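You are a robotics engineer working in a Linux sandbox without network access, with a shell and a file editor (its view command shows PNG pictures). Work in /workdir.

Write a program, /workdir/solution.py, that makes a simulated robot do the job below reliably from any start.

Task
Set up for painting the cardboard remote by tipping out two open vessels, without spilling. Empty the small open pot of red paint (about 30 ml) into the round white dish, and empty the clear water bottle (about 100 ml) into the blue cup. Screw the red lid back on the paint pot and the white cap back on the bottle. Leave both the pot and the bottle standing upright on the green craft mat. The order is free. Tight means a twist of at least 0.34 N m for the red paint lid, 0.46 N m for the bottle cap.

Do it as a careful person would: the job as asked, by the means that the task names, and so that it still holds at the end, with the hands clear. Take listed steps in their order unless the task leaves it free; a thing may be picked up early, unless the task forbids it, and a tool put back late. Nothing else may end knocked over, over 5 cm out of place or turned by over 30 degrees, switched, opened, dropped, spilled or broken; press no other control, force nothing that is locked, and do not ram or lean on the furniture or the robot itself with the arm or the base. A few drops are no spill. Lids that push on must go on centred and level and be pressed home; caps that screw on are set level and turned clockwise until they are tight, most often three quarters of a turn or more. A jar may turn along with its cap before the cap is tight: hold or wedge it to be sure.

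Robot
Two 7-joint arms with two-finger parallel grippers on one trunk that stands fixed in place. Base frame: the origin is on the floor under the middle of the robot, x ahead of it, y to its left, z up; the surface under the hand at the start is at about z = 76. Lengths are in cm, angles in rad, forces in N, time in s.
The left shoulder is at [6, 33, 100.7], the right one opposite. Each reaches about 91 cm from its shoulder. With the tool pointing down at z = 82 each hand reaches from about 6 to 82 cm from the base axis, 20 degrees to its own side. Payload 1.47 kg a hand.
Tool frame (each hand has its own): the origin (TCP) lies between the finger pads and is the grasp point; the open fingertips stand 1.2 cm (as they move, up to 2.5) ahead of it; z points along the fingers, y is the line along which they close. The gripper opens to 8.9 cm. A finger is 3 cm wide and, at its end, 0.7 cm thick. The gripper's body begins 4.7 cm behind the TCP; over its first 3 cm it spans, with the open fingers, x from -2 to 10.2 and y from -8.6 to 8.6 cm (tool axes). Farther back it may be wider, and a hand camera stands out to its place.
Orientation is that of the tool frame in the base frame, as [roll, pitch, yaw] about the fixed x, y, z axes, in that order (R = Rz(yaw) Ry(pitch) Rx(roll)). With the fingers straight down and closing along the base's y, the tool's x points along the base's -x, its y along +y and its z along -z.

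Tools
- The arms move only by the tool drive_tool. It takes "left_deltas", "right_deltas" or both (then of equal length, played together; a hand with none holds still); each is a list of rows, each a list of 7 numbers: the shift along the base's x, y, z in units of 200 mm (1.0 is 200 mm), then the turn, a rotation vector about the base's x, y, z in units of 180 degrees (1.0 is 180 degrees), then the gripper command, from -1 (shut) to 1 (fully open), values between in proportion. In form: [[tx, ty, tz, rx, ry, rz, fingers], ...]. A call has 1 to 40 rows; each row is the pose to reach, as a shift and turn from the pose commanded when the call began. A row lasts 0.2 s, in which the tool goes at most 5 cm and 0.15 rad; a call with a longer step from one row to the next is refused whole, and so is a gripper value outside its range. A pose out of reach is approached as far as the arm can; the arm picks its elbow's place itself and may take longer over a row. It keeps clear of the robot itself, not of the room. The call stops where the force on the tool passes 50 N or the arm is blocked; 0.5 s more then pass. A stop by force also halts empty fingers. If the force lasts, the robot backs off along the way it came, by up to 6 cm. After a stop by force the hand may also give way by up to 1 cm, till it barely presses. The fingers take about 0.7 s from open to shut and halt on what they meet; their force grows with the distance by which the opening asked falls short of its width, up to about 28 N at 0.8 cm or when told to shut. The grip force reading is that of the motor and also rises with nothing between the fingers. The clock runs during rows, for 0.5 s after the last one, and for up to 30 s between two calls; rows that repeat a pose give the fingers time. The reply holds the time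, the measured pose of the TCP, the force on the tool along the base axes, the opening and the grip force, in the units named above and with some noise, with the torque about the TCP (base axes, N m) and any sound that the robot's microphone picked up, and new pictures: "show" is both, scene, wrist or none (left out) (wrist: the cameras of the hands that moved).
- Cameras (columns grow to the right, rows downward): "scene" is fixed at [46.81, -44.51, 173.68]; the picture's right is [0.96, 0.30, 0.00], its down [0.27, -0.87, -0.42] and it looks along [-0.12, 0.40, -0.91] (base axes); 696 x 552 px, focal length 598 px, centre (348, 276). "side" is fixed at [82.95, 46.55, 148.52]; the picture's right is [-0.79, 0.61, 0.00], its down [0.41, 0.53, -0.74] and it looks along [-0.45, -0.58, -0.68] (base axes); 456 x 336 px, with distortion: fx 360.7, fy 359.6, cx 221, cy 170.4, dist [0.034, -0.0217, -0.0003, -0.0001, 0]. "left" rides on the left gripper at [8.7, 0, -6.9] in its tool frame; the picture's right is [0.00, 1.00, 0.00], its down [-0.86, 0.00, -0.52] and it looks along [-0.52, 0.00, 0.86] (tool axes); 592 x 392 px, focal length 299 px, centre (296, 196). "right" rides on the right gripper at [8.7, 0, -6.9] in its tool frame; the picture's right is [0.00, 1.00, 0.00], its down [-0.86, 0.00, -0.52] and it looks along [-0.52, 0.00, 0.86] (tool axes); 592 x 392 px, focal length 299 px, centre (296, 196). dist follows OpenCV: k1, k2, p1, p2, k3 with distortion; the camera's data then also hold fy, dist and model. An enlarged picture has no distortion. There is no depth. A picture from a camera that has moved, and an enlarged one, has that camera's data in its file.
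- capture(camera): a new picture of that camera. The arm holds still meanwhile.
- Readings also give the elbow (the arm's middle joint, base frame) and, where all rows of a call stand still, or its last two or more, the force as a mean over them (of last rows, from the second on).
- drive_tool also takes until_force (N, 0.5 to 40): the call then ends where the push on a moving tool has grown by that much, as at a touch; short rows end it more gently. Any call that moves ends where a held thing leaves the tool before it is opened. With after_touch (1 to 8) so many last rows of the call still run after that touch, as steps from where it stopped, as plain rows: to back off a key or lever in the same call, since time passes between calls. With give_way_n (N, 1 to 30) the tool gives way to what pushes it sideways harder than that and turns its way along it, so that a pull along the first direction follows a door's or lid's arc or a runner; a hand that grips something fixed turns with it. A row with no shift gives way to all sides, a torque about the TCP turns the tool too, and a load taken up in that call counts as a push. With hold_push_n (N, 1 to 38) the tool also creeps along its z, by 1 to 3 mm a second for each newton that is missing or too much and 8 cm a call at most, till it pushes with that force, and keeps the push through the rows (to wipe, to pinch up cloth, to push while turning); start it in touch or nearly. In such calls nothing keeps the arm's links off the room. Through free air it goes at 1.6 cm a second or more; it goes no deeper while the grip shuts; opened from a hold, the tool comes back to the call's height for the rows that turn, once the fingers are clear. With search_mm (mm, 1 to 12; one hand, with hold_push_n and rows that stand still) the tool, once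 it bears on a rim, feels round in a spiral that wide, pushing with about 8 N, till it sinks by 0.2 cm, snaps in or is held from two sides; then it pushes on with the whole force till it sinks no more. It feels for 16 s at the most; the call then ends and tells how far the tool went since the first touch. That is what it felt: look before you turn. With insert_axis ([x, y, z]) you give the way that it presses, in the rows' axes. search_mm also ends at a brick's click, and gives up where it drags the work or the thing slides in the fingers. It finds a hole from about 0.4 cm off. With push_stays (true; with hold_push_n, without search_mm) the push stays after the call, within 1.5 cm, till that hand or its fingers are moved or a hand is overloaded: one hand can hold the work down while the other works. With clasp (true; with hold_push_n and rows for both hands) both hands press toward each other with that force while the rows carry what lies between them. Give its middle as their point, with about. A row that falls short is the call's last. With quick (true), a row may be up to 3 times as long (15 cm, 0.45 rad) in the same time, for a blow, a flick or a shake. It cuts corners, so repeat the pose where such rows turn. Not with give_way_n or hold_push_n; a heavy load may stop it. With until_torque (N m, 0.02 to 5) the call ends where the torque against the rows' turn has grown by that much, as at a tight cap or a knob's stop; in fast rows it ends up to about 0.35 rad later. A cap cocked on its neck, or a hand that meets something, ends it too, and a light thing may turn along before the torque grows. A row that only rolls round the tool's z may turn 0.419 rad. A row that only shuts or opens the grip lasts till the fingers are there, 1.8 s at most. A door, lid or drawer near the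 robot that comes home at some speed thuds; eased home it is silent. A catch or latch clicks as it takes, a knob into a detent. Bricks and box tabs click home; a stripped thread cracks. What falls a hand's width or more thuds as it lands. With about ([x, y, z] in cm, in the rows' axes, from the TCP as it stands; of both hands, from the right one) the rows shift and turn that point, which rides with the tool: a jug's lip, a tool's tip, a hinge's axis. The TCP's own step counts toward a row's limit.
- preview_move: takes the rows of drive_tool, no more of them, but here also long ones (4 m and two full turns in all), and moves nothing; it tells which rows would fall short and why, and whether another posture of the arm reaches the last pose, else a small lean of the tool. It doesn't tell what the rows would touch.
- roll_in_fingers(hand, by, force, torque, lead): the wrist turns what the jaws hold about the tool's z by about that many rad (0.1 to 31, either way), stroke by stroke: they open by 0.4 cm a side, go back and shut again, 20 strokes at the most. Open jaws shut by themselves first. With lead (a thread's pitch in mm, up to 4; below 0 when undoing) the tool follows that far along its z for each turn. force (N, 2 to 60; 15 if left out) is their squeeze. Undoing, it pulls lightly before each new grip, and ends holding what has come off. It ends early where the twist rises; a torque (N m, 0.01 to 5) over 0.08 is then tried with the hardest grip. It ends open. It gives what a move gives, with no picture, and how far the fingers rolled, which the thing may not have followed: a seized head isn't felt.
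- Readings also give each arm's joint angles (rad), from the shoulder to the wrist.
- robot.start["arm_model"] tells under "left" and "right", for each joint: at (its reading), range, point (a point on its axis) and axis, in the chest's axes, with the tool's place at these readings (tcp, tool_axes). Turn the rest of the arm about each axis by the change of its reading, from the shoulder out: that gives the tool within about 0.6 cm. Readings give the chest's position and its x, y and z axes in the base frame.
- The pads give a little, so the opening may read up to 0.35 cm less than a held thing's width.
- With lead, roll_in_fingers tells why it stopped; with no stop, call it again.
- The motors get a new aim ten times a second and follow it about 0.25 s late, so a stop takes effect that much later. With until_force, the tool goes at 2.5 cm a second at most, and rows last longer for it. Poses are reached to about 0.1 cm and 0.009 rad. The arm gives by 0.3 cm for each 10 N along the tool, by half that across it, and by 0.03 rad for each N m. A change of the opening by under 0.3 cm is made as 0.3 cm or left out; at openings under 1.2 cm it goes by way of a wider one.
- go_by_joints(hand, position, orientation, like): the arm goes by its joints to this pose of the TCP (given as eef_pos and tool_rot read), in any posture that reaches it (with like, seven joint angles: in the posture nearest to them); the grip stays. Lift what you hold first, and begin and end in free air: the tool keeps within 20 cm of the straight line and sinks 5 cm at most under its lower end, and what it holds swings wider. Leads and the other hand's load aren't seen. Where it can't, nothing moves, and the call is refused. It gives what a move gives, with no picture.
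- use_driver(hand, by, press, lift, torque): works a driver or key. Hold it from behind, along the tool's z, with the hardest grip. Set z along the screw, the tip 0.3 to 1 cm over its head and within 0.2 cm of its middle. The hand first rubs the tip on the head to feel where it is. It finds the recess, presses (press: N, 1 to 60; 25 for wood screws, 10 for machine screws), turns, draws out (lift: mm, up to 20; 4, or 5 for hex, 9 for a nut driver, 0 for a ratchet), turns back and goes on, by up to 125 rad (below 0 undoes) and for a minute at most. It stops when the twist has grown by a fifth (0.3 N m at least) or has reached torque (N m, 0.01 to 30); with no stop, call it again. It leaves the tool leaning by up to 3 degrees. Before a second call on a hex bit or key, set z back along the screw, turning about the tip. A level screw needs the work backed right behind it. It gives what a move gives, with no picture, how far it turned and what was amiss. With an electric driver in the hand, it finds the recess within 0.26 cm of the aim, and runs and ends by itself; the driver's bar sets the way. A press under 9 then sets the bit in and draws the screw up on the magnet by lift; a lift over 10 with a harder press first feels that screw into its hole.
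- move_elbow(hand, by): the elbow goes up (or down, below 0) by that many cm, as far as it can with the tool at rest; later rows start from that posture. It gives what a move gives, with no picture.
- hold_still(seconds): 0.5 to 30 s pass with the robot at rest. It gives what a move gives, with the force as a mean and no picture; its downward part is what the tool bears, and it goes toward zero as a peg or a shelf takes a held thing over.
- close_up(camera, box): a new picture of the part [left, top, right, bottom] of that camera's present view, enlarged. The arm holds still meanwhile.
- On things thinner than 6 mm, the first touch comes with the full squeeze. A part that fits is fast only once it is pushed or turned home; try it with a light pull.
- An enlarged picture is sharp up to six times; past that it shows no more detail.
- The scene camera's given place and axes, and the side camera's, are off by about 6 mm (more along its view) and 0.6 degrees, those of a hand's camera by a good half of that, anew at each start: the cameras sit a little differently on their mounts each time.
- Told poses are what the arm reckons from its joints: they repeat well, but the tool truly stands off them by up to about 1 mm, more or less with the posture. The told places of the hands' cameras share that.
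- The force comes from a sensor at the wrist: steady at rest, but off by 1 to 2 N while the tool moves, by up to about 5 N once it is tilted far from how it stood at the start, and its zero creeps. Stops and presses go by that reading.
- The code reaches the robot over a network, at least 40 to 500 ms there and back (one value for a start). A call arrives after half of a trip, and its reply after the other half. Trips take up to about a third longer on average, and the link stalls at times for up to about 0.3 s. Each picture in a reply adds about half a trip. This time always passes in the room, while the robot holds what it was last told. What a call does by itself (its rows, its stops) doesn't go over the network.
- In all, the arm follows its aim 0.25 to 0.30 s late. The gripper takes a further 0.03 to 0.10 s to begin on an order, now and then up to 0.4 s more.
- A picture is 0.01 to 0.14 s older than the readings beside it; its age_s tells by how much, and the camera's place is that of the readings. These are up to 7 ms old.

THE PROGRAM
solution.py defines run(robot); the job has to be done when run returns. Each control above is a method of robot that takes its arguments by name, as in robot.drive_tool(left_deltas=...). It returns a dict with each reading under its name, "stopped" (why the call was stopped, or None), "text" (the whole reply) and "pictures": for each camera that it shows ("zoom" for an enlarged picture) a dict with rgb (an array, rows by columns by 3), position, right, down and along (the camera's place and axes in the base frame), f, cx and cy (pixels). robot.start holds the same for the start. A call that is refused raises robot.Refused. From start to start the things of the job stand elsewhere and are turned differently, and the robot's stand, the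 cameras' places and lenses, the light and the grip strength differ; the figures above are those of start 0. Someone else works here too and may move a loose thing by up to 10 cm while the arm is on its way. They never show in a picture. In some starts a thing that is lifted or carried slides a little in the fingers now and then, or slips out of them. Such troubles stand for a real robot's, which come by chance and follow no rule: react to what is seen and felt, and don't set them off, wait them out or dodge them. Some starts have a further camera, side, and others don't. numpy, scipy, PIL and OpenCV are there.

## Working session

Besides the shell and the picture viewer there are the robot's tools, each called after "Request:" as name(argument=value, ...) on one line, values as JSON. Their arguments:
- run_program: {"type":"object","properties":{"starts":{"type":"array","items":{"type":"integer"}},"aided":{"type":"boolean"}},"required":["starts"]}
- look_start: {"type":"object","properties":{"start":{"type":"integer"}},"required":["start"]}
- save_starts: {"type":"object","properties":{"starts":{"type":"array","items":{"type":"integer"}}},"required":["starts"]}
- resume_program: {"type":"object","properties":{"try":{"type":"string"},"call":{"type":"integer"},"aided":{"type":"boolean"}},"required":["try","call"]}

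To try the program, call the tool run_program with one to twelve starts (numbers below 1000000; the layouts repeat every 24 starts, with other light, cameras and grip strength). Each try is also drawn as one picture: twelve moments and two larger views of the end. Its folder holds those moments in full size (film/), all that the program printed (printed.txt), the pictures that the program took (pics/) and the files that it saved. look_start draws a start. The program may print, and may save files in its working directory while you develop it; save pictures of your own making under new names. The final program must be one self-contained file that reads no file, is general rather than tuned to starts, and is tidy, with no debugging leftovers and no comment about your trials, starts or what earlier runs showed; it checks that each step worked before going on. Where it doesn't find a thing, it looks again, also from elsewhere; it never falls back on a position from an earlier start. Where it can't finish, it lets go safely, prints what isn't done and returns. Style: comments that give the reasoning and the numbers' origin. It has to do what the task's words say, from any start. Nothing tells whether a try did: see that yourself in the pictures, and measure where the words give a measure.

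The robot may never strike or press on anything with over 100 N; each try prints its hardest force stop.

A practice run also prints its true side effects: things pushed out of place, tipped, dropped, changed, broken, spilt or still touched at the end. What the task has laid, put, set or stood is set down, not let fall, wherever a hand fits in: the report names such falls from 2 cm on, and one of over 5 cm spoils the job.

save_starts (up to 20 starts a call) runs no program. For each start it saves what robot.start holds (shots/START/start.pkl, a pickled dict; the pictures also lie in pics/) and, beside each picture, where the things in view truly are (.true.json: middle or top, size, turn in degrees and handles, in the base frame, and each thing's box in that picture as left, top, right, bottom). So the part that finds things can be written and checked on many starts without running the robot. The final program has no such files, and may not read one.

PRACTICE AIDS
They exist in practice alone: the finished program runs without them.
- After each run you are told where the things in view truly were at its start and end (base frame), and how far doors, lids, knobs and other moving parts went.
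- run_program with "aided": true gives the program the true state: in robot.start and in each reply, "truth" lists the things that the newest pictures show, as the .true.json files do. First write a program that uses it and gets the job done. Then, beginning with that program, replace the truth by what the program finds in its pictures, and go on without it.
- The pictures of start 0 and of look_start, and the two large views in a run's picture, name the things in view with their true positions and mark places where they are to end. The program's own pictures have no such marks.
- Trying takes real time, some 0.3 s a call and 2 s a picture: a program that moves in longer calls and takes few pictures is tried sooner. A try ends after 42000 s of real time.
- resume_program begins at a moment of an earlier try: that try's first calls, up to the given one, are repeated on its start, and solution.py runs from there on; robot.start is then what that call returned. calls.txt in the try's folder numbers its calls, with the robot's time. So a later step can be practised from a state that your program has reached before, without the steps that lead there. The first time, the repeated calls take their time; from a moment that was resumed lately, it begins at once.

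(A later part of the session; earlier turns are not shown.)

```bash
cd /workdir && cat src/20_vision* src/40_scene*
```

```text
# ---------------------------------------------------------------------------------------------
# Seeing

# All six things are round, so their outlines are `arcs` (radius, height, span) and a `wall`, a
# profile of (radius, height). Spans count from the direction away from the camera. `colour` has to
# show on the arcs `tints`. `usual` is the fit of a thing in plain view, lowest for the lettered
# pot and the clear bottle. The sizes are the things' own.
ALL, FAR, NEAR = (-np.pi, np.pi), (-1.5, 1.5), (np.pi - 1.3, np.pi + 1.3)
Shape = namedtuple('Shape', 'radius height arcs wall colour tints usual axis', defaults=[UP])
POT_WALL = [(2.6, 0.3), (2.6, 3.5)]
BOTTLE_WALL = [(3.2, 0.3), (3.2, 7.5), (2.8, 10), (1.7, 14)]
SHAPES = {
    'cup': Shape(4.0, 8.5, [(3.9, 8.5, ALL), (3.3, 0, NEAR)], [(3.3, 0.3), (3.95, 8)],
                 'blue', [(3.8, 7.3, FAR), (3.9, 8.2, NEAR)], 0.55),
    'dish': Shape(4.25, 3.0, [(3.95, 3, ALL), (4.2, 3, ALL)], [],
                  'pale', [(4.05, 3, ALL)], 0.55),
    'pot': Shape(2.6, 5.4, [(1.84, 5.4, ALL), (2.1, 5.4, FAR), (2.1, 4.5, NEAR), (2.6, 0, NEAR)],
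                 POT_WALL, 'red', [(2.4, 4.2, NEAR)], 0.33),
    'lid': Shape(2.35, 1.2, [(2.35, 1.2, FAR), (2.35, 0, NEAR)], [],
                 'red', [(1.7, 1.2, ALL)], 0.75),
    'bottle': Shape(3.2, 16.8, [(1.85, 14.8, ALL), (1.6, 16.8, ALL), (3.2, 0, NEAR)],
                    BOTTLE_WALL, 'pale', [(1.8, 14.8, NEAR)], 0.38),
    'cap': Shape(1.9, 1.6, [(1.85, 1.6, ALL), (1.9, 0, NEAR)], [],
                 'pale', [(1.2, 1.6, ALL)], 0.62),
    'shut pot': Shape(2.6, 5.8, [(2.35, 5.8, FAR), (2.6, 3.7, NEAR), (2.6, 0, NEAR)],
                      POT_WALL, 'red', [(1.7, 5.8, ALL)], 0.45),
    'shut bottle': Shape(3.2, 17.15, [(1.85, 17.1, ALL), (1.95, 14.8, NEAR), (3.2, 0, NEAR)],
                         BOTTLE_WALL, 'pale', [(1.2, 17.1, ALL)], 0.33),
}
# The crisp arcs by which a close-up places a thing to a tenth of a millimetre.
RIMS = {'pot': [(1.84, 5.4, ALL), (2.11, 5.4, FAR)],
        'lid': [(2.345, 1.2, FAR), (2.36, 0, NEAR)],
        'bottle': [(1.66, 14.9, ALL), (1.95, 14.9, FAR), (1.95, 14.7, NEAR), (1.67, 14.64, FAR)],
        'cap': [(1.87, 1.6, ALL), (1.9, 0, NEAR)]}
# What a hand's camera sees of its load. It looks into the pot, whose rim is the lightest ring.
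HELD = {name: SHAPES[name]._replace(arcs=arcs, wall=[], usual=1) for name, arcs in RIMS.items()}
HELD['pot'] = HELD['pot']._replace(arcs=[(1.84, 5.4, ALL), (2.11, 5.4, ALL)],
                                   colour='lightest', tints=[(1.98, 5.4, ALL)])
# A vessel on its side, open or shut. Of the bottle little more than collar and label shows then.
LYING = {
    'pot': Shape(2.6, 5.4, [(2.6, 0, NEAR), (2.4, 4, NEAR), (2.15, 4.5, NEAR), (2.1, 5.4, NEAR)],
                 [(2.6, 0.2), (2.6, 3.7), (2.1, 4.5), (2.1, 5.4)],
                 'pale', [(2, 1, ALL), (2, 2.8, ALL)], 0.3),
    'bottle': Shape(3.2, 16.8,
                    [(1.85, 14.8, ALL), (3.1, 0, ALL), (3.2, 5.5, NEAR), (2.8, 10, NEAR)],
                    BOTTLE_WALL, 'pale', [(2.2, 6.5, ALL), (2, 9, ALL)], 0.3),
}

CELL = 0.4                    # the step of the grid on which things are sought, over the reach
GRID = np.stack(np.meshgrid(np.arange(16, 86, CELL), np.arange(-64, 56, CELL), indexing='ij'), -1)


def lookup(chart, xy):
    """The values of a chart over GRID at the places xy."""
    index = np.clip(np.rint((xy - GRID[0, 0]) / CELL), 0, np.array(chart.shape) - 1).astype(int)
    return chart[index[..., 0], index[..., 1]]


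def at_height(xy, z):
    return np.concatenate([xy, np.broadcast_to(z, xy.shape[:-1])[..., None]], -1)


def square(reach, step):
    """A grid of offsets out to `reach` on every side."""
    steps = np.arange(-reach, reach + step / 2, step)
    return np.stack(np.meshgrid(steps, steps, indexing='ij'), -1)


def arc_points(arcs, spacing=0.3):
    """Points on arcs and their tangents; x points away from the camera, z up."""
    rows = []
    for radius, height, (first, last) in arcs:
        a = np.arange(first + spacing / 2, last, spacing)
        rows.append(np.stack([radius * np.cos(a), radius * np.sin(a), height + 0 * a,
                              -np.sin(a), np.cos(a), 0 * a], 1))
    return np.vstack(rows)


def outline(shape):
    rows = list(arc_points(shape.arcs))
    for (r0, h0), (r1, h1) in zip(shape.wall, shape.wall[1:]):
        slope = (r1 - r0) / (h1 - h0)
        rows += [(0, s * (r0 + slope * (h - h0)), h, 0, s * slope, 1)
                 for h in np.arange(h0, h1, 0.8) for s in (-1, 1)]
    return np.array(rows)


class View:
    """One picture, with its edges, its colours and the part that the robot does not hide."""

    def __init__(self, picture, white=None, fixed=False):
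        self.picture, self.fixed = picture, fixed
        self.eye = np.array(picture['position'], float)
        self.axes = np.array([picture['right'], picture['down'], picture['along']], float)
        self.log = np.log(cv2.GaussianBlur(picture['rgb'].astype(np.float32), (0, 0), 0.7) + 15)
        self.clear = np.ones(self.log.shape[:2], np.float32)
        if white is not None:
            self.log -= white

    def project(self, points):
        p = self.picture
        x, y, depth = np.moveaxis((points - self.eye) @ self.axes.T, -1, 0)
        x, y = np.clip(np.array([x, y]) / np.maximum(depth, 1e-3), -2, 2)
        if 'dist' in p:       # the tangential terms move a point by less than a pixel
            k1, k2, _, _, k3 = p['dist']
            r2 = np.minimum(x * x + y * y, 1)
            x, y = np.array([x, y]) * (1 + r2 * (k1 + r2 * (k2 + r2 * k3)))
        return np.stack([p['cx'] + p['f'] * x, p['cy'] + p.get('fy', p['f']) * y], -1) - 0.5

    @staticmethod
    def sample(layer, pixels):
        """A layer at a two-dimensional array of pixels; 0 outside the picture."""
        return cv2.remap(layer, pixels.astype(np.float32), None, cv2.INTER_LINEAR)

    def hide_balls(self, middles, radii):
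        depths = (middles - self.eye) @ self.axes[2]
        for pixel, depth, radius in zip(self.project(middles), depths, radii):
            if depth > radius:
                size = int(self.picture['f'] * (radius + 0.5) / depth)
                cv2.circle(self.clear, tuple(int(c) for c in pixel), size, 0, -1)

    def hide_solid(self, corners):
        cv2.fillConvexPoly(self.clear, cv2.convexHull(self.project(corners).astype(np.int32)), 0)

    def colour(self, name):
        """How surely each pixel has that colour (0 to 1), measured against the white table."""
        r, g, b = np.moveaxis(self.log, -1, 0)
        chroma = self.log.max(-1) - self.log.min(-1)
        margin = {'red': np.minimum(r - g, r - b) - 0.35, 'blue': b - r - 0.25,
                  'green': np.minimum(g - r - 0.2, g - b),
                  'pale': np.minimum(0.25 - chroma, g + 0.65),
                  'lightest': g - cv2.dilate(g, np.ones((9, 9))) + 0.35}[name]
        return np.clip(0.5 + margin / 0.2, 0, 1)

    @cached_property
    def edges(self):
        """Each pixel's edge direction as a doubled angle, so that its sign does not matter.

        The length saturates from about 1.5 % of contrast a pixel on: the faint outline of a clear
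        bottle then counts nearly as much as a strong one, while grain does not. Dividing by the
        surroundings' contrast too plays down soft shadows and busy patterns.
        """
        gx, gy = cv2.Sobel(self.log, -1, 1, 0) / 8, cv2.Sobel(self.log, -1, 0, 1) / 8
        power = (gx * gx + gy * gy).mean(-1)
        power = 0.5 * power + 1.2 * cv2.GaussianBlur(power, (0, 0), 3.5) + 0.015 ** 2
        return np.dstack([(gy * gy - gx * gx).mean(-1) / power, -2 * (gx * gy).mean(-1) / power])

    def match(self, shape, feet):
        """For a thing standing at each of `feet`: how well it fits (1 is usual), how much shows."""
        across = unit(np.cross(shape.axis, feet - self.eye) + 1e-6)
        away = np.cross(across, shape.axis)
        layer = np.dstack([self.edges, self.colour(shape.colour), self.clear])
        layer *= self.clear[..., None]

        def pixels(x, y, z):
            return self.project(feet + x * away + y * across + z * shape.axis)

        rows = outline(shape)
        fit = seen = tint = 0
        for row in rows:
            here = pixels(*row[:3])
            tx, ty = np.moveaxis(unit(pixels(*(row[:3] + 0.05 * row[3:])) - here + 1e-9), -1, 0)
            found = self.sample(layer, here)
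            fit = fit + found[..., 0] * (tx * tx - ty * ty) + found[..., 1] * 2 * tx * ty
            seen = seen + found[..., 3]
        for row in arc_points(shape.tints, 0.6):
            tint = tint + self.sample(layer, pixels(*row[:3]))[..., 2:]
        tint = np.minimum(1, 0.15 + 1.3 * (tint[..., 0] + 0.1) / (tint[..., 1] + 0.2))
        return tint * fit / (seen + 1) / shape.usual, seen / len(rows)

    def fit_rims(self, name, foot, reach=1.7, growth=0.16):
        """Lay a thing's rims on the edges, within `reach` of `foot` and `growth` of their size.

        Returns the foot, the apparent size (over 1: nearer than thought) and the fit (0 to 1).
        """
        away = unit((foot - self.eye) * [1, 1, 0])
        rows = arc_points(RIMS[name], 0.07)
        radii = np.hypot(rows[:, 0], rows[:, 1])
        spokes = (rows[:, :1] * away + rows[:, 1:2] * np.cross(UP, away)) / radii[:, None]
        along = np.arange(0, 5, 0.01)
        pixels = self.project(foot + rows[:, None, 2:3] * UP + along[:, None] * spokes[:, None])
        profile = self.sample(self.log, pixels)
        inside = self.sample(cv2.erode(self.clear, np.ones((15, 15)), borderValue=0), pixels)
        best = np.array([0.0, 0.0, 1.0])
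        for span, scales, step, blur in ((reach, growth, 0.05, 4), (0.07, 0.025, 0.007, 2.5)):
            edge = np.linalg.norm(ndimage.gaussian_filter1d(profile, blur, 1, 1), axis=-1) * inside
            edge /= ndimage.maximum_filter1d(edge, 41, 1) + 0.004
            steps = np.arange(-span, span + step / 2, step)
            tries = best + np.stack(np.meshgrid(steps, steps, np.arange(-scales, scales, step / 2)),
                                    -1).reshape(-1, 3)
            fit = 0
            for spoke, radius, strength in zip(spokes, radii, edge):
                outward, aside = tries[:, :2] @ spoke[:2], tries[:, :2] @ [-spoke[1], spoke[0]]
                chord = np.sqrt(np.maximum((radius * tries[:, 2]) ** 2 - aside ** 2, 0))
                fit = fit + np.interp(outward + chord, along, strength) / len(rows)
            best = tries[np.argmax(fit)]
        return foot + best * [1, 1, 0], best[2], fit.max()

    def hollow(self, name, foot):
        """Whether a cap is upturned: its inner wall then shows, 40 % darker than rim and floor."""
        radius, height = SHAPES[name][:2]
        spokes = toward(np.arctan2(*(foot - self.eye)[1::-1]) + np.linspace(-1, 1, 20))
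        rings = foot + height * UP + radius * np.arange(0, 1.09, 0.04)[:, None, None] * spokes
        light = self.sample(self.log, self.project(rings))[..., 0].mean(1)
        return min(light[:24].max(), light[18:].max()) - light[18] > 0.25


def evidence(views, shape, feet):
    """How well all views together bear out a thing standing at each of `feet`, and their weight.

    A view counts by the part of the outline that it shows. The cameras' mounts are off, which
    at the table makes about 1.2 cm for the fixed ones and 0.4 cm for those on the hands, so each
    view may take its best fit from that far round.
    """
    total, weight = 0, 0.3
    for view in views:
        fit, seen = view.match(shape, feet)
        share = seen ** 2 * (0.5 if view.fixed else 1)
        total = total + share * ndimage.maximum_filter(fit * (seen > 0.35), 7 if view.fixed else 3)
        weight = weight + share
    return total / weight, weight


def discovery(views, shape, feet):
    """Evidence in a wide search, where something far off may well fit from a single side."""
    fit, weight = evidence(views, shape, feet)
    return fit * np.minimum(1, 1.2 * weight / (weight + 0.7))


def pinpoint(views, shape, foot):
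    """A found thing's place by the hands' cameras, and its weight; nearer views weigh more."""
    feet = foot + at_height(square(0.8, 0.1), 0.0)
    total, weight = foot * 1e-7, 1e-7
    for view in views:
        if not view.fixed:
            fit, seen = view.match(shape, feet)
            best = np.unravel_index(np.argmax(fit * seen), fit.shape)
            share = (max(fit[best] * seen[best] - 0.4, 0) / np.linalg.norm(foot - view.eye)) ** 2
            total, weight = total + share * feet[best], weight + share
    return total[:2] / weight, weight


def peak(fit, xy):
    return xy[np.unravel_index(np.argmax(ndimage.uniform_filter(fit, 3) + fit), fit.shape)]


# ---------------------------------------------------------------------------------------------
# What stands where

class Scene:
    """The places of the six things, the mat and the clutter, kept up to date by looking."""

    FOUND = 0.6               # things fit about 1; shadows and clutter stay under about 0.5
    # Where the left hand looks from (x, y, heading), and the right one mirrored: near and far
    # over the reach, then crosswise and from the side.
    STATIONS = [(36, 10, 0), (53, 14, 0)], [(34, 26, -1.2), (50, 44, -1.2), (44, 0, 1.2)]

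    def __init__(self, link, hands):
        self.link, self.hands = link, hands
        self.shapes = {name: shape for name, shape in SHAPES.items() if 'shut' not in name}
        self.places, self.weights = {}, {}
        self.fallen = {}                     # of a vessel on its side: its middle, and its heading
        self.mat = self.clutter = None       # charts: the way to the mat's edge, and to clutter
        self.white = {}
        for camera, picture in link.start['pictures'].items():
            # Most of what lies before the robot is bare table, which gives each camera's white.
            view = self.view(camera, picture)
            pixels = view.project(at_height(GRID[30:100, 40:240], TABLE))
            shown = view.sample(view.clear, pixels) > 0.99
            self.white[camera] = np.median(view.sample(view.log, pixels)[shown], 0)

    def view(self, camera, picture=None):
        """A camera's view, with the arms and what they hold blanked out."""
        picture = picture or self.link.robot.capture(camera=camera)['pictures'][camera]
        view = View(picture, self.white.get(camera), camera not in self.hands)
        for hand in self.hands.values():
            if hand.name != camera:
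                view.hide_balls(*hand.balls())
                continue
            tip = fingertip(hand.gap) + 0.2
            for s in (-1, 1):
                finger = [(x, s * (hand.gap / 2 + y), z) for x in (-1.7, 1.7)
                          for y, z in ((-0.2, tip), (1, tip), (-0.2, -4), (3, -4))]
                view.hide_solid(hand.position + np.array(finger) @ hand.tool.T)
            if hand.load:
                balls = load_balls(hand.load)
                view.hide_balls(hand.position + balls[:, :3] @ hand.tool.T, balls[:, 3] - 0.5)
        return view

    def close_up(self, hand, name, foot):
        """An enlarged picture, by that hand, of the rims of a thing that stands at `foot`."""
        eye, axes = hand.position + hand.tool @ CAMERA, hand.tool.T
        down, along = CAMERA_AXES @ axes
        wide = View(dict(self.link.start['pictures'][hand.name],
                         position=eye, right=axes[1], down=down, along=along))
        pixels = wide.project(foot + arc_points([(4.2, RIMS[name][0][1], ALL)])[:, :3])
        size = np.array(wide.clear.shape[::-1])
        box = [*np.clip(pixels.min(0), 0, size - 100), *np.clip(pixels.max(0), 100, size)]
        reply = self.link.robot.close_up(camera=hand.name, box=[int(edge) for edge in box])
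        return View(reply['pictures']['zoom'], self.white[hand.name])

    def sight_load(self, hand, foot):
        """Offsets from `foot` in the tool frame, and how well the rims of the load fit at each."""
        picture = self.link.robot.capture(camera=hand.name)['pictures'][hand.name]
        # At half size an edge is as wide as a step of the search.
        view = View(dict(picture, rgb=cv2.pyrDown(picture['rgb']),
                         **{size: picture[size] / 2 for size in ('f', 'cx', 'cy')}),
                    self.white[hand.name])
        name, pitch = hand.load.name, hand.load.pitch
        ahead, aside, up = np.arange(-18, 19), np.arange(-10, 11), np.arange(-48, 21)
        offsets = (0.08 * np.stack(np.meshgrid(ahead, aside, up), -1).reshape(-1, len(up), 3)
                   @ [upright_axis(pitch - DOWN), [0, 1, 0], upright_axis(pitch)])
        shape = HELD[name] if self.shapes[name] is SHAPES[name] else self.shapes[name]
        fit, seen = view.match(shape, hand.position + (foot + offsets) @ hand.tool.T)
        return offsets.reshape(-1, 3), (fit * seen).ravel()

    def on_floor(self, xy):
        """Places in space for places on the table, or on the mat where that lies."""
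        return at_height(xy, TABLE + MAT * (lookup(self.mat, xy) > 0))

    def foot(self, name):
        return self.on_floor(self.places[name])

    def on_mat(self, name):
        """Whether the whole foot is on the mat, as far as the chart's 0.7 cm of error can tell."""
        return lookup(self.mat, self.places[name]) > self.shapes[name].radius - 0.7

    def put(self, name, xy):
        """Note where a hand left a thing; that weighs as much as a good view from 20 cm."""
        self.places[name], self.weights[name] = np.array(xy[:2]), 1e-3

    def loose(self):
        held = [hand.load.name for hand in self.hands.values() if hand.load]
        return [name for name in self.shapes if name not in held]

    def posts(self, *without):
        """The loose things as upright cylinders: x, y, radius, top. A fallen one makes three."""
        posts = [(*self.places[name], self.shapes[name].radius,
                  self.foot(name)[2] + self.shapes[name].height)
                 for name in self.loose() if name in self.places and name not in without]
        for name in self.fallen.keys() - set(without):
            (middle, heading), (radius, height) = self.fallen[name], SHAPES[name][:2]
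            posts += [(*(middle + part * height * toward(heading))[:2], radius, middle[2] + radius)
                      for part in (-0.35, 0, 0.35)]
        return posts

    def survey(self):
        """Look down on the table with both hands; for what is missing, again from other places."""
        views = []
        for stations in self.STATIONS:
            for hand in self.hands.values():
                for x, y, heading in stations:
                    side = SIDE[hand.name]
                    hand.drive(np.array([x, y * side, HIGH, heading * side, 68 * DEG, 0]))
                    views.append(self.view(hand.name))
                hand.drive(hand.home)
            views += [self.view(camera) for camera in self.white]
            self.chart_mat(views)
            self.find_all(views)
            if len(self.places) == len(self.shapes):
                break
        self.fallen = {}
        self.chart_clutter(views)
        for name in LYING.keys() - self.places.keys():
            self.find_fallen(name, views[:9], GRID, np.arange(0, 360, 5) * DEG)

    def mean_chart(self, views, layer, height):
        """A layer of each view laid onto the table: the mean over the views that show a place."""
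        total, weight = 0, 0.01
        for view in views:
            pixels = view.project(at_height(GRID, TABLE + height))
            shown = view.sample(view.clear, pixels) * (0.3 if view.fixed else 1)
            total, weight = total + shown * view.sample(layer(view), pixels), weight + shown
        return total / weight

    def chart_mat(self, views):
        """The mat is the hull of the largest green patch, which fills in glare and things on it."""
        def without_grid_lines(view):
            return cv2.morphologyEx(view.colour('green'), cv2.MORPH_CLOSE, np.ones((5, 5)))

        green = self.mean_chart(views, without_grid_lines, MAT) > 0.45
        patches, _ = cv2.findContours(ndimage.binary_opening(green, iterations=2).astype(np.uint8),
                                      cv2.RETR_EXTERNAL, cv2.CHAIN_APPROX_SIMPLE)
        mat = np.zeros(green.shape, np.uint8)
        if patches:
            cv2.fillConvexPoly(mat, cv2.convexHull(max(patches, key=cv2.contourArea)), 1)
        # A vessel on a corner cuts the hull short, so a chart is kept while the mat lies within it.
        if self.mat is None or mat[self.mat == 0].sum() > 0.05 * mat.sum():
            self.mat = CELL * ndimage.distance_transform_edt(np.pad(mat, 1))[1:-1, 1:-1]

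    def chart_clutter(self, views):
        """Clutter is what most views show as not pale, other than the mat and the six things."""
        for x, y, radius, top in self.posts():
            corners = arc_points([(radius + 1, z, ALL) for z in (TABLE, top)])[:, :3] + [x, y, 0]
            for view in views:
                view.hide_solid(corners)
        clutter = self.mean_chart(views, lambda view: 1 - view.colour('pale'), CLUTTER / 2) > 0.5
        clutter &= ~ndimage.binary_dilation(self.mat > 0, iterations=4)
        clutter &= GRID[..., 0] > 30         # nearer than that, floor and the robot's stand show
        # Card that stands on edge is joined to what lies beside it before specks are dropped.
        clutter = ndimage.binary_closing(clutter, iterations=2)
        clutter = ndimage.binary_opening(clutter, iterations=3)
        clutter[-1, -1] = True
        self.clutter = CELL * ndimage.distance_transform_edt(~clutter)

    def find_all(self, views):
        """Place the surest thing first; no other can then stand where it does."""
        fits = {name: discovery(views, shape, self.on_floor(GRID))
                for name, shape in self.shapes.items()}
        self.places = {}
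        while fits:
            name = max(fits, key=lambda thing: fits[thing].max())
            fit = fits.pop(name)
            if fit.max() > self.FOUND:
                foot = self.on_floor(peak(fit, GRID))
                self.places[name], self.weights[name] = pinpoint(views, self.shapes[name], foot)
                for other in fits:
                    fits[other] *= self.apart(other, GRID, [name])

    def find_fallen(self, name, views, xy, headings):
        """Seek a vessel on its side, its middle among xy and its mouth toward a heading."""
        def fit(shape, places, heading):
            feet = self.on_floor(places) + shape.radius * UP - shape.height / 2 * toward(heading)
            free = self.apart(name, places, self.places) & (lookup(self.clutter, places) > 2)
            return free * discovery(views, shape._replace(axis=toward(heading)), feet)

        fits = np.array([fit(LYING[name], xy, heading) for heading in headings])
        best = np.argmax(fits.max((1, 2)))
        middle = peak(fits[best], xy)
        print('lying', name, fits.max(), middle, headings[best] / DEG)  # DBG
        if fits.max() < self.FOUND:
            return False
        # The pot's outline is nearly the same both ways round; the paint on its neck decides.
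        near = middle + square(1.2, CELL)
        heading = max(headings[best] + [0, np.pi], key=lambda way: np.max(
            fit(LYING[name], near, way) + fit(SHAPES[name], near, way)))
        self.fallen[name] = self.on_floor(middle) + SHAPES[name].radius * UP, heading
        return True

    def free_places(self):
        """A few places well inside the table, clear of all things and of the mat's edge."""
        edge = self.mat + CELL * ndimage.distance_transform_edt(self.mat == 0)
        room = np.minimum(np.minimum(self.clutter, 3 + edge), np.minimum(GRID[..., 0] - 34, 8))
        for x, y, radius, _ in self.posts():
            room = np.minimum(room, np.linalg.norm(GRID - [x, y], axis=-1) - radius)
        return [self.on_floor(peak(room - 0.25 * np.linalg.norm(GRID - [50, y], axis=-1), GRID))
                for y in (0, 12, -14, -28)]

    def apart(self, name, xy, others):
        """Where, among xy, the thing would not overlap those others."""
        radius = self.shapes[name].radius
        return np.all([np.linalg.norm(xy - self.places[other], axis=-1)
                       > radius + self.shapes[other].radius - 1 for other in others], 0)

    def notice_moves(self, wanted=None):
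        """Look from where the hands are. True if a thing was moved; `wanted` must not be gone."""
        views = [self.view(camera) for camera in self.white]
        around = square(12.4, CELL)                          # things are moved by up to 10 cm
        middle = np.linalg.norm(around, axis=-1) < 1
        known = [name for name in self.loose() if name in self.places]
        changed = False
        for name in known:
            xy = self.places[name] + around
            fit, shown = evidence(views, self.shapes[name], self.on_floor(xy))
            here = fit[middle].max()
            if name == wanted:  # DBG
                print('wanted', name, here, shown[middle].mean(), fit.max())  # DBG
            fit *= self.apart(name, xy, [other for other in known if other != name])
            if fit.max() > max(self.FOUND, 1.3 * here):
                foot = self.on_floor(peak(fit, xy))
                self.places[name], self.weights[name] = pinpoint(views, self.shapes[name], foot)
                changed = True
            elif name == wanted and here < 0.3 and shown[middle].mean() > 0.7:
                raise Trouble(f'the {name} is not where it was')
            else:
                place, weight = pinpoint(views, self.shapes[name], self.foot(name))
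                self.weights[name] += weight
                self.places[name] += (place - self.places[name]) * weight / self.weights[name]
        return changed
```

```bash
cd /workdir && cat src/30_rig* src/50_plan*
```

```text
# ---------------------------------------------------------------------------------------------
# Moving

# A thing in a hand: where its foot is in the tool frame, and the pitch at which it is upright.
Load = namedtuple('Load', 'name foot pitch')
HIGH = 112.0                  # hands swing at this height: 19 cm over the bottle's mouth
BACK = 10.0                   # a grasp begins this far back, with the fingers clear of the thing
PLAY = 1.6                    # fingers pass a cap with 0.8 cm a side, the most a camera errs
# Balls (height, radius) that cover what a hand carries.
BULK = {'bottle': [(2.3, 3.9), (5.5, 3.3), (8, 3.3), (10, 3.3), (12.5, 2.5), (15.7, 1.9)],
        'pot': [(1.8, 3.1), (3.9, 2.6)], 'lid': [(1.2, 2.4)], 'cap': [(1.2, 2.0)]}


def upright_axis(pitch):
    """The vertical in the frame of a tool at that pitch."""
    return np.array([np.cos(pitch), 0, -np.sin(pitch)])


def gripped(name, height, ahead, pitch):
    """The load of a hand that has a thing at that height, its axis `ahead` of the TCP."""
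    return Load(name, ahead * UP - height * upright_axis(pitch), pitch)


def load_balls(load):
    return np.array([[*(load.foot + height * upright_axis(load.pitch)), radius]
                     for height, radius in BULK[load.name]])


def laden_hand(load):
    return np.vstack([hand_balls(2 * SHAPES[load.name].radius), load_balls(load)])


def standing(load, foot, headings):
    """The keys, one a heading, at which the load stands upright with its foot at `foot`."""
    keys = np.zeros((*np.shape(headings), 6))
    keys[..., 3], keys[..., 4] = headings, load.pitch
    keys[..., :3] = foot - frames(keys) @ load.foot
    return keys


def across(load, middle, heading, lean):
    """The key at which a hand has a lying vessel as `load`, leaning about its axis to reach far."""
    axis = toward(heading)
    tool = (Rotation.from_rotvec(lean * axis).as_matrix()
            @ frames(np.array([0, 0, 0, heading, load.pitch + DOWN, 0])))
    position = middle - SHAPES[load.name].height / 2 * axis - tool @ load.foot
    balls = hand_balls(OPEN)
    lowest = (balls[:, :3] @ tool[2] - balls[:, 3]).min()
    position[2] = max(position[2], middle[2] - SHAPES[load.name].radius - lowest)
    return np.array([*position, *angles(tool)])


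class Hand:
    """One arm and its gripper. Every move is checked, and raises Trouble where it failed."""

    def __init__(self, link, name):
        self.link, self.name = link, name
        self.arm = Arm(link.start, name)
        self.aim, self.stops = (self.position, self.tool), 0
        self.key = np.array([*self.position, np.arctan2(self.tool[1, 0], self.tool[0, 0]), DOWN, 0])
        self.order = 1.0
        self.load = None
        self.posture, self.failed = self.q, []   # the posture last swung to; those that fell short
        self.around = False                  # whether a thing may be between the fingers
        # An idle hand keeps to its own side and looks across, to see what the other hides.
        self.home = np.array([40, 32 * SIDE[name], HIGH + 4, -80 * DEG * SIDE[name], 35 * DEG, 0])
        self.q_home = self.arm.solve(np.array([0, 0, 0, 1.7, 0, 1.3, 0]), self.home[None])[0][0]

    def reading(self, what):
        return np.array(self.link.now[f'{self.name}_{what}'], float)

    position = property(lambda self: self.reading('eef_pos'))
    tool = property(lambda self: Rotation.from_euler('xyz', self.reading('tool_rot')).as_matrix())
    q = property(lambda self: self.reading('joint angles'))
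    gap = property(lambda self: float(self.reading('finger_gap')))

    def balls(self):
        on_tool = laden_hand(self.load) if self.load else hand_balls(self.gap)
        middles, radii = self.arm.balls(self.q[None], on_tool)
        return middles[0], radii

    def drive(self, *keys, step=3.5, turn=0.13, **options):
        """Go through the keys, `step` cm and `turn` rad a row. True at a stop asked for."""
        path, last = [], self.key
        for key in keys:
            change = np.abs(key - last)
            rows = max(np.linalg.norm(change[:3]) / step, change[3:].sum() / turn)
            path.extend(route(last, (key, int(rows) + 1))[0])
            last = key
        for first in range(0, len(path), 36):                # a call takes 40 rows; four are spare
            if self._play(np.array(path[first:first + 36]), options):
                return True
        return False

    def _play(self, keys, options):
        """One call of drive_tool. Rows count from the pose last commanded, which `aim` tracks."""
        if self.stops < self.link.stops:     # a stop makes the measured poses the commanded ones
            self.aim, self.stops = (self.position, self.tool), self.link.stops
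        position, tool = self.aim
        turns = Rotation.from_matrix(frames(keys) @ tool.T).as_rotvec()
        rows = np.column_stack([(keys[:, :3] - position) / 20, turns / np.pi])
        # After a stop the first step may be over a row's 0.15 rad or 5 cm; it is then divided.
        if np.linalg.norm(turns[0]) > 0.148 or np.linalg.norm(rows[0, :3]) > 0.24:
            rows = np.vstack([np.outer(np.arange(1, 5) / 5, rows[0]), rows])
        rows = np.column_stack([rows, np.full(len(rows), self.order)])
        stopped = self.link.call('drive_tool', **{f'{self.name}_deltas': rows.tolist()}, **options)
        way = np.vstack([self.key, keys])
        way = route(way[:-1], (way[1:], 10)).reshape(-1, 6)
        twist = Rotation.from_matrix(frames(way) @ self.tool.T).magnitude()
        miss = np.hypot(np.linalg.norm(way[:, :3] - self.position, axis=1), 10 * twist)
        if stopped or miss[-1] > 0.2 or 'hold_push_n' in options:
            self.key = np.array([*self.position, *way[np.argmin(miss), 3:]])
            self.aim = self.position, self.tool
        else:
            # The joints' play scatters the pose by 0.3 mm about the aim, so it is heeded in part.
            self.key = keys[-1]
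            self.aim = 0.7 * keys[-1, :3] + 0.3 * self.position, self.tool
        if self.load and ('left the tool' in stopped or self.gap < SHAPES[self.load.name].radius):
            lost, self.load = self.load.name, None
            raise Trouble(f'the {lost} slipped out of the {self.name} hand')
        if 'asked' in stopped:
            return True
        if stopped:
            raise Trouble(f'the {self.name} hand was {stopped}')
        if miss[-1] > 2:
            raise self.fell_short()
        return False

    def fell_short(self):
        self.failed.append(self.posture)
        return FellShort(f'the {self.name} hand did not reach its goal')

    def failures(self, q):
        """How often postures like q have fallen short."""
        return sum(np.abs(q - failed)[..., :4].max(-1) < 0.6 for failed in self.failed)

    def fingers(self, gap):
        self.order = float(np.clip(2 * gap / OPEN - 1, -1, 1))
        self.link.call('drive_tool', **{f'{self.name}_deltas': [[0] * 6 + [self.order]]})

    def grasp(self, load):
        """Shut on a thing. The gap tells if it is there: the bottle tapers and gives by 0.7 cm."""
        self.around = True
        self.fingers(0)
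        if not -1.1 < self.gap - 2 * SHAPES[load.name].radius < 0.4:
            raise Trouble(f'the {self.name} hand shut to {self.gap} cm, not on the {load.name}')
        self.load = load

    def release(self, gap=OPEN):
        self.load = None
        self.fingers(gap)

    def feel(self, times=1):
        """Force and torque at rest, as a mean."""
        felt = []
        for _ in range(times):
            self.link.call('hold_still', seconds=0.5)
            felt.append([self.reading('contact_force'), self.reading('torque')])
        return np.mean(felt, 0)

    def set_down(self, key):
        """Lower the load till it stands: at `key`, or a few cm from there if it has slid."""
        if self.key[2] > key[2] + 4:
            self.drive(moved(key, up=4), step=2)
        if not self.drive(moved(key, up=-3), step=0.2, until_force=4):
            raise Trouble(f'the {self.load.name} found nothing to stand on')

    def swing(self, key, q):
        """Change to the posture q, in free air.

        The robot refuses a swing that sags by more than 5 cm; that one is made in three parts.
        """
        self.posture, vias = q, route(self.q, (q, 3))[0, :-1]
        if self._go_by_joints(key, q):
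            return
        for via, position, tool in zip(vias, *self.arm.forward(vias)[:2]):
            self._go_by_joints(np.array([*position, *angles(tool)]), via)
        if not self._go_by_joints(key, q):
            raise self.fell_short()

    def _go_by_joints(self, key, q):
        orientation = Rotation.from_matrix(frames(key)).as_euler('xyz')
        try:
            self.link.call('go_by_joints', hand=self.name, position=key[:3].tolist(),
                           orientation=orientation.tolist(), like=q.tolist())
        except self.link.robot.Refused:
            return False
        arrived = np.linalg.norm(self.position - key[:3]) < 1
        self.key = np.array([*self.position, *(key[3:] if arrived else angles(self.tool))])
        self.aim = self.position, self.tool
        return arrived

    def above(self, keys, back=BACK + 5):
        """Where a grasp begins and ends: high up, and back from the other hand's wide wrist.

        Far out, a hand that points down has to draw in to rise.
        """
        keys = moved(keys, back=back, z=HIGH)
        out = keys[..., :2] - self.arm.points[0, :2]
        excess = np.maximum(0, np.linalg.norm(out, axis=-1) - 55) * (keys[..., 4] > 60 * DEG)
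        keys[..., :2] -= unit(out) * excess[..., None]
        return keys

    def way_up(self):
        """A hand that points down rises straight at first; a level one retraces its way in."""
        straight = [moved(self.key, z=max(self.key[2], 99))] * int(self.key[4] > 60 * DEG)
        return *straight, self.above(self.key, back=5)

    def go_home(self):
        if np.abs(self.key - self.home).max() > 0.5:
            if self.key[2] < HIGH - 1:
                with suppress(FellShort):    # a stretched arm rises as far as it can
                    self.drive(*self.way_up())
            self.swing(self.home, self.q_home)

    def let_go(self):
        """Open the fingers; a level hand then draws back from between the things."""
        if self.key[4] > 60 * DEG:
            self.release(self.gap + PLAY)
        else:
            self.release()
            self.drive(moved(self.key, back=BACK, up=0.2), step=2)
        self.around = False

    def withdraw(self):
        if self.around:
            self.let_go()
        self.go_home()
        if self.order < 1:
            self.release()


class Link:
    """The robot, with its newest readings."""

    def __init__(self, robot):
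        self.robot, self.start, self.now = robot, robot.start, robot.start
        self.stops = 0

    def call(self, control, **arguments):
        """Run a control; returns why it stopped, or an empty text."""
        self.now = getattr(self.robot, control)(**arguments)
        self.stops += bool(self.now['stopped'])
        return self.now['stopped'] or ''


# ---------------------------------------------------------------------------------------------
# Planning

# grip, hold: how the pouring hand and the holding hand have the vessel. The box under a hand
#   reaches the table unless the low pot is taken at 37 degrees. At that pitch the camera is over
#   the mouth, so for tightening the pot is lifted (`lifts`) and held level.
# spout: where the liquid leaves, round the rim from the side that faces away from the hand; for
#   the pot that is clear of the fingers.
# flows, tilt: the tilts at which it may begin to run, and at which the shoulder has drained.
# short: how far short of the receiver's middle the lip stays at 80 and at 120 degrees of tilt,
#   since water leaves in an arc.
# twist: what the task calls tight, in N m.
Vessel = namedtuple('Vessel',
                    'name cap receiver side grip hold lifts mouth spout flows tilt short twist')
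POT = Vessel('pot', 'lid', 'dish', 'left', gripped('pot', 2.6, 0.3, 37 * DEG),
             gripped('pot', 1.9, 0.9, 5 * DEG), (4.8, 8, 11, 14), 1.9, 40 * DEG,
             50 * DEG, 140 * DEG, (0.6, 0.0), 0.34)
BOTTLE = Vessel('bottle', 'cap', 'cup', 'right', gripped('bottle', 8, 0.6, 8 * DEG),
                gripped('bottle', 7, 0.9, 8 * DEG), (0, 4, 9), 1.5, 76 * DEG,
                72 * DEG, 135 * DEG, (1.6, 0.6), 0.46)
# Caps are taken from above, with the fingertips 0.17 cm over their lower edge.
CAPS = {'lid': gripped('lid', 0, 2.5, DOWN), 'cap': gripped('cap', 0, 2.6, DOWN)}

LOOK = 9.5                    # from this far over a rim, the camera sees all of it past a held cap
TRAVEL = 99.5                 # a hand that points down clears the bottle at this height
GOOD, USABLE = 0.8, 0.15      # marks of a plan; 1 is 2 cm of room and easy joints, 0 is none
# The arms' columns and the pole between them, as x, y, radius, top.
STAND = [(6, 33, 8, 107), (6, -33, 8, 107), (-2, 0, 5, 200)]
# Postures from which the solver reaches the different ways to hold a hand level.
SEEDS = np.array([[swing, 0, elbow, 1.8, forearm, 1.2, -1] for swing in (-0.6, 0.4)
                  for elbow in (0, -0.8) for forearm in (-2, 0, 1, 2)])
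Reach = namedtuple('Reach', 'mark key q_above q')


def post_distance(points, x, y, radius, top):
    beside = np.hypot(points[..., 0] - x, points[..., 1] - y) - radius
    return np.hypot(np.maximum(beside, 0), np.maximum(points[..., 2] - top, 0))


class Planner:
    """Tries many ways to make a move with one arm, and marks them.

    The small costs that are taken off a mark only choose among ways that are about as safe:
    they favour short, low moves and little turning.
    """

    def __init__(self, hand, scene, *without):
        self.hand, self.arm, self.scene = hand, hand.arm, scene
        self.posts = scene.posts(*without)
        self.other = scene.hands[OTHER[hand.name]].balls()

    def room(self, q, on_tool):
        """The least distance from the arm to anything, for each posture."""
        middles, radii = self.arm.balls(q, on_tool)
        height = middles[..., 2] - TABLE
        # Links keep 2.5 cm more off the table; fingers and loads may come right down to it.
        room = height - np.where(radii >= 4, radii + 2.5, np.minimum(radii, 1.3) - 3)
        clutter = lookup(self.scene.clutter, middles[..., :2])
        room = np.minimum(room, np.hypot(clutter, np.maximum(height - CLUTTER, 0)) - radii + 0.3)
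        for post in self.posts:
            room = np.minimum(room, post_distance(middles, *post) - radii)
        outer, size = middles[:, 9:], radii[9:]              # from the middle of the forearm on
        rooms = [room] + [post_distance(outer, *post) - size for post in STAND]
        rooms += [np.linalg.norm(outer - middles[:, [i]], axis=2) - size - radii[i] - 1
                  for i in (0, 1)]                           # the arm's own shoulder
        low, high = middles.min((0, 1)), middles.max((0, 1))
        for middle, radius in zip(*self.other):
            if np.linalg.norm(middle - np.clip(middle, low, high)) < radius + 9:
                # The two hands' small parts have to work within a centimetre of each other.
                grace = 1.7 * (np.minimum(radii, radius) < 2.5)
                rooms.append(np.linalg.norm(middles - middle, axis=2) - radii - radius + grace)
        return np.min([room.min(1) for room in rooms], 0)

    def mark(self, q, paths, on_tool):
        """The marks of paths that begin at q, and the postures along them."""
        postures, error = self.arm.follow(q, paths)
        marks = 1 - error / 0.02                             # 0.4 cm short counts as out of reach
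        reached = marks > 0
        if reached.any():
            flat = postures[reached].reshape(-1, 7)
            each = np.minimum(self.room(flat, on_tool) / 2, self.arm.ease(flat))
            marks[reached] = np.minimum(marks[reached], each.reshape(reached.sum(), -1).min(1))
        return marks, postures

    def side_grasps(self, load, foot, count):
        headings = -SIDE[self.hand.name] * np.arange(-60, 200, 10) * DEG
        return self.grasps(standing(load, foot, headings), count)

    def grasps(self, keys, count):
        """The best ways to swing above a thing, come down by it and slide the fingers round it."""
        keys, seeds = pairs(keys, SEEDS)
        q, error = self.arm.solve(seeds, self.hand.above(keys))
        paths = route(self.hand.above(keys), (moved(keys, back=BACK), 6), (keys, 4))
        marks, postures = self.mark(q, paths, hand_balls(OPEN))
        marks = np.minimum(marks, 1 - error / 0.02) - 0.01 * np.abs(q - self.hand.q).sum(1)
        marks -= 0.5 * self.hand.failures(q)
        ranks = np.argsort(np.argsort(-marks.reshape(-1, len(SEEDS)))).ravel()
        best = np.flatnonzero(ranks < 4)
        # The robot refuses a swing that comes within about 2 cm of its other parts.
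        room = self.room(route(self.hand.q, (q[best], 10)).reshape(-1, 7), hand_balls(OPEN))
        marks = np.minimum(marks[best], (room.reshape(-1, 10).min(1) - 2) / 2.5)
        order = np.argsort(0.2 * ranks[best] - marks)[:count]     # many headings, not many postures
        return [Reach(marks[i], keys[j], q[j], postures[j, -1]) for i, j in zip(order, best[order])]

    def arrival(self, q, starts, ends):
        """The postures after going straight from `starts` to `ends`."""
        return self.arm.follow(q, route(starts, (ends, 8)))[0][:, -1]

    def carry(self, load, q, start, end):
        """The mark and the path of the best way to carry a load; its last two keys lower it.

        What slips should fall little, so the load stays low and goes round what is in the way,
        though not toward the table's edge. Failing that, it goes over the dish, cup or bottle.
        """
        raised, bends, gone, turned = (a.reshape(-1, 1) for a in np.meshgrid(
            [0, 3, 8.5, 17], [-20, -12, -6, 0, 6, 12, 20], [0.1, 0.5], [0, 0.5, 1]))
        z = standing(load, (TABLE + 2.5) * UP, 0)[2] + raised[:, 0]
        first, last = (moved([key] * len(z), z=np.maximum(key[2], z)) for key in (start, end))
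        via = first + (last - first) * np.hstack([gone] * 3 + [turned] * 3)
        via[:, :3] += bends * np.cross(UP, unit((end - start)[:3] + 1e-9))
        via[:, 0] = np.maximum(via[:, 0], min(start[0], end[0]))
        paths = route(start, (first, 1), (via, 8), (last, 8), (end, 2))
        costs = 0.025 * raised + 0.003 * np.abs(bends) + 0.02 * np.abs(gone - turned)
        marks = self.mark(q, paths, laden_hand(load))[0] * (1 - costs[:, 0])
        return marks.max(), paths[np.argmax(marks)]

    def best_carry(self, load, q, starts, ends, hopes, costs):
        """The mark, number and path of the best carry; `hopes` mark what goes with each."""
        best = -np.inf, None, None
        for n in np.argsort(costs - hopes)[:12]:
            if hopes[n] - costs[n] < best[0] + 0.08:
                break
            mark, path = self.carry(load, q[n], starts[n], ends[n])
            if min(mark, hopes[n]) - costs[n] > best[0]:
                best = min(mark, hopes[n]) - costs[n], n, path
        return best

    def delivery(self, foot):
        """The mark and the path to stand the load at `foot`, so that the hand gets out again."""
        hand, turns = self.hand, np.arange(-130, 131, 10) * DEG
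        ends = standing(hand.load, foot, hand.key[3] + turns)
        way_out = route(ends, (ends, 1), (moved(ends, back=BACK), 4), (hand.above(ends), 5))
        gap = OPEN if hand.load.pitch < DOWN else hand.gap + PLAY
        hopes = self.mark(self.arrival(hand.q, hand.key, ends), way_out, hand_balls(gap))[0]
        return self.best_carry(hand.load, [hand.q] * len(ends), [hand.key] * len(ends), ends,
                               hopes, 0.02 * np.abs(turns))[::2]

    def tippings(self, vessel, load):
        """Paths that tip the vessel about its lip over the receiver, and the liquid's fall."""
        headings = -SIDE[self.hand.name] * np.arange(-20, 175, 15) * DEG
        headings, sides = pairs(headings, np.array([-1, 1]))
        tilts = np.linspace(1e-3, vessel.tilt, 19)[:, None]
        axis, ahead = upright_axis(load.pitch), upright_axis(load.pitch - DOWN)
        spout = np.cos(vessel.spout) * ahead + [0, np.sin(vessel.spout), 0]
        up = np.cos(tilts) * axis - np.sin(tilts) * spout
        keys = np.zeros((len(headings), len(tilts), 6))
        keys[..., 3], keys[..., 4] = headings[:, None], np.arcsin(-up[:, 2])
        keys[..., 5] = sides[:, None] * np.arctan2(-up[:, 1], up[:, 0])
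        tools = frames(keys)
        out = unit(tools @ axis * [1, 1, 0])
        lip = (tools @ (load.foot + SHAPES[vessel.name].height * axis)
               + vessel.mouth * (out * np.cos(tilts) - UP * np.sin(tilts)))
        shape, foot = SHAPES[vessel.receiver], self.scene.foot(vessel.receiver)
        rim = foot + shape.height * UP
        # The vessel begins beside the receiver, where it can stay low and hides nothing.
        short = np.interp(tilts, [0, vessel.flows - 10 * DEG, 80 * DEG, 120 * DEG],
                          [shape.radius + 6, vessel.short[0], *vessel.short])
        keys[..., :3] = rim + 1.5 * UP - short * out - lip
        # Once it is tipped, the vessel may come within 1 cm of the rim, so that the fall is short.
        margin = np.interp(tilts, [0, 30 * DEG], [2.2, 1.0])
        z = self.clear_height(keys, laden_hand(load), (*rim[:2], shape.radius, rim[2], margin))
        steps = np.arange(len(tilts))
        keys[..., 2] = (z[:, None] - 1.2 * np.abs(steps[:, None] - steps)).max(-1)    # no jerks
        flowing = tilts[:, 0] > vessel.flows
        return keys, (keys[..., 2] + lip[..., 2] - rim[2])[:, flowing].max(1)

    def clear_height(self, keys, balls, receiver):
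        """How high each key has to be for the balls to clear table, receiver and neighbours."""
        middles = keys[..., None, :3] + balls[:, :3] @ frames(keys).swapaxes(-1, -2)
        radii = balls[:, 3]
        needed = TABLE + radii + np.where(radii >= 4, 4.6, 1.3)
        tops = [(np.hypot(middles[..., 0] - x, middles[..., 1] - y) - radius, top, margin)
                for x, y, radius, top, margin in [receiver] + [(*post, 2.2) for post in self.posts]]
        tops.append((lookup(self.scene.clutter, middles[..., :2]), TABLE + CLUTTER, 1.7))
        for beside, top, margin in tops:
            over = (radii + margin) ** 2 - np.maximum(beside, 0) ** 2
            needed = np.maximum(needed, (over > 0) * (top + np.sqrt(np.abs(over))))
        return keys[..., 2] + np.maximum((needed - middles[..., 2]).max(-1), 0)

    def pour(self, vessel, load, reaches):
        """The best pair of a grasp and a tipping: its mark, grasp, carry and tipping."""
        close = Planner(self.hand, self.scene, vessel.name, vessel.receiver)
        tippings, falls = close.tippings(vessel, load)
        i, j = pairs(np.arange(len(reaches)), np.arange(len(tippings)))
        marks, starts, _, q = (np.array(column)[i] for column in zip(*reaches))
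        ends = tippings[j, 0]
        hopes = close.mark(self.arrival(q, starts, ends), tippings[j, ::2], laden_hand(load))[0]
        costs = 0.03 * (falls[j] - falls.min()) + 0.03 * np.abs(starts[:, 3] - ends[:, 3])
        # Receivers stand near the table's edge; a vessel that slips on that side would be lost.
        costs += 0.015 * np.maximum(0, self.scene.places[vessel.receiver][0] - ends[:, 0])
        mark, n, path = self.best_carry(load, q, starts, ends, np.minimum(marks, hopes), costs)
        return mark, reaches[i[n]], path, tippings[j[n]]

    def wound_back(self, keys):
        """Keys of a hand that points down, turned as far anticlockwise as its last joint allows."""
        q = self.arrival(self.hand.q, self.hand.key, keys)[0, 6]
        clockwise = self.arm.axes[6] @ self.arm.tool[:, 2] > 0
        return moved(keys, turn=(q - self.arm.low[6] if clockwise else self.arm.high[6] - q) - 0.25)

    def top_grasp(self, load, foot, gap):
        """The mark, two opposite looks at a thing, and the turn for which its grasp has room."""
        headings, heights, turns = (a.ravel() for a in np.meshgrid(
            np.arange(-165, 166, 15) * DEG, [5, 12, 20], [np.pi / 2, 0]))
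        inward = -np.copysign(1, headings)
        grasps = standing(load, foot, headings)
        second = moved(grasps, z=np.minimum(grasps[:, 2] + heights, TRAVEL))
        first = moved(second, turn=inward * np.pi)
        paths = route(self.hand.key, (moved(first, z=TRAVEL), 8), (first, 3), (second, 10),
                      (grasps, 4), (moved(grasps, turn=inward * turns), 5))
        marks = self.mark(self.hand.q, paths, hand_balls(gap))[0] - 0.01 * heights
        best = np.argmax(marks + 0.2 * turns - 0.01 * np.abs(first[:, 3] - self.hand.key[3]))
        return marks[best], first[best], second[best], (inward * turns)[best]


def plan_take(vessel, hand, scene, full):
    """The mark and the reach for taking a vessel; a full one so that it can be tipped out."""
    planner = Planner(hand, scene, vessel.name)
    reaches = planner.side_grasps(vessel.grip, scene.foot(vessel.name), 24)
    return planner.pour(vessel, vessel.grip, reaches)[:2] if full else (reaches[0].mark, reaches[0])


def capping_spot(vessel, hand, scene):
    """The way to a place on the mat where the hand can stand the vessel and both can close it.

    Places on the vessel's own side and near the robot come first, which leaves room for the other.
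    """
    top, holder = scene.hands[vessel.side], scene.hands[OTHER[vessel.side]]
    spots = GRID[::2, ::2][scene.mat[::2, ::2] > SHAPES[vessel.name].radius + 1.2]
    if not len(spots):
        raise Trouble('the mat was not found')
    # The capping hand comes down and makes a whole turn; its last joint's limits are left out here.
    planner = Planner(top, scene, vessel.name)
    necks = scene.on_floor(spots) + (SHAPES[vessel.name].height - 1.3) * UP
    low = standing(CAPS[vessel.cap], necks, np.zeros(len(spots)))
    circle = arc_points([(8.7, -6.9, ALL), (6.3, -5.8, ALL)])[:, :3]
    turning = np.vstack([hand_balls(6), np.column_stack([circle, np.full(len(circle), 2)])])
    if hand is not top:
        planner.other = ([], [])
    high = moved(low, z=max(TRAVEL, TABLE + MAT + RIMS[vessel.name][0][1] + LOOK))
    marks, postures = planner.mark(top.q_home, route(top.home, (high, 8), (low, 4)), turning)
    liking = 0.01 * SIDE[vessel.side] * spots[:, 1] - 0.006 * spots[:, 0]
    if vessel.cap in scene.places:           # the hand will need room round the cap, too
        liking += 0.04 * np.minimum(np.linalg.norm(spots - scene.places[vessel.cap], axis=1), 15)
    if {'cap', 'lid'} <= set(scene.places):  # the other hand may reach no more than its own corner
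        corner = spots[np.argmin(np.linalg.norm(spots - holder.arm.points[0, :2], axis=1))]
        liking += 0.04 * np.minimum(np.linalg.norm(spots - corner, axis=1), 14)
    liking -= liking.max()
    best = -np.inf, None
    for _ in range(14):
        i = np.argmax(marks + liking)
        if marks[i] + liking[i] < best[0] + 0.15 or marks[i] <= 0:
            break
        carried, path = Planner(hand, scene).delivery(scene.on_floor(spots[i]))
        mark = min(marks[i], carried, plan_hold(vessel, holder, scene, low[i], postures[i, -1])[0])
        print('plan spot', spots[i], marks[i], carried, mark)  # DBG
        if mark > 0 and mark + liking[i] > best[0]:
            best = mark + liking[i], path
        marks[np.linalg.norm(spots - spots[i], axis=1) < 2 + 3 * (1 - max(mark, 0))] = 0
    if best[1] is None:
        raise Trouble(f'there is no room on the mat to close the {vessel.name}')
    return best[1]


def plan_hold(vessel, holder, scene, top_key, top_q):
    """The mark, the lift and the holder's reach for a vessel whose cap is gripped at `top_key`."""
    top, planner = scene.hands[vessel.side], Planner(holder, scene, vessel.name, vessel.cap)
    best = -np.inf, None, None
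    for lift in vessel.lifts:
        q, error = top.arm.solve(top_q, moved(top_key, up=lift)[None], 12)
        if error[0] > 0.01 or best[0] > GOOD - 0.15:
            break
        # The capping hand's camera will face away from the holder, so only its core counts.
        core = np.array([ball for ball in hand_balls(5) if ball[3] > 2.2])
        middles, radii = top.arm.balls(q, core)
        planner.other = middles[0], radii
        reach = planner.side_grasps(vessel.hold, scene.on_floor(top_key[:2]) + lift * UP, 1)[0]
        mark = reach.mark - 0.02 * (lift - vessel.lifts[0])
        if mark > best[0]:
            best = mark, lift, reach
    return best
```

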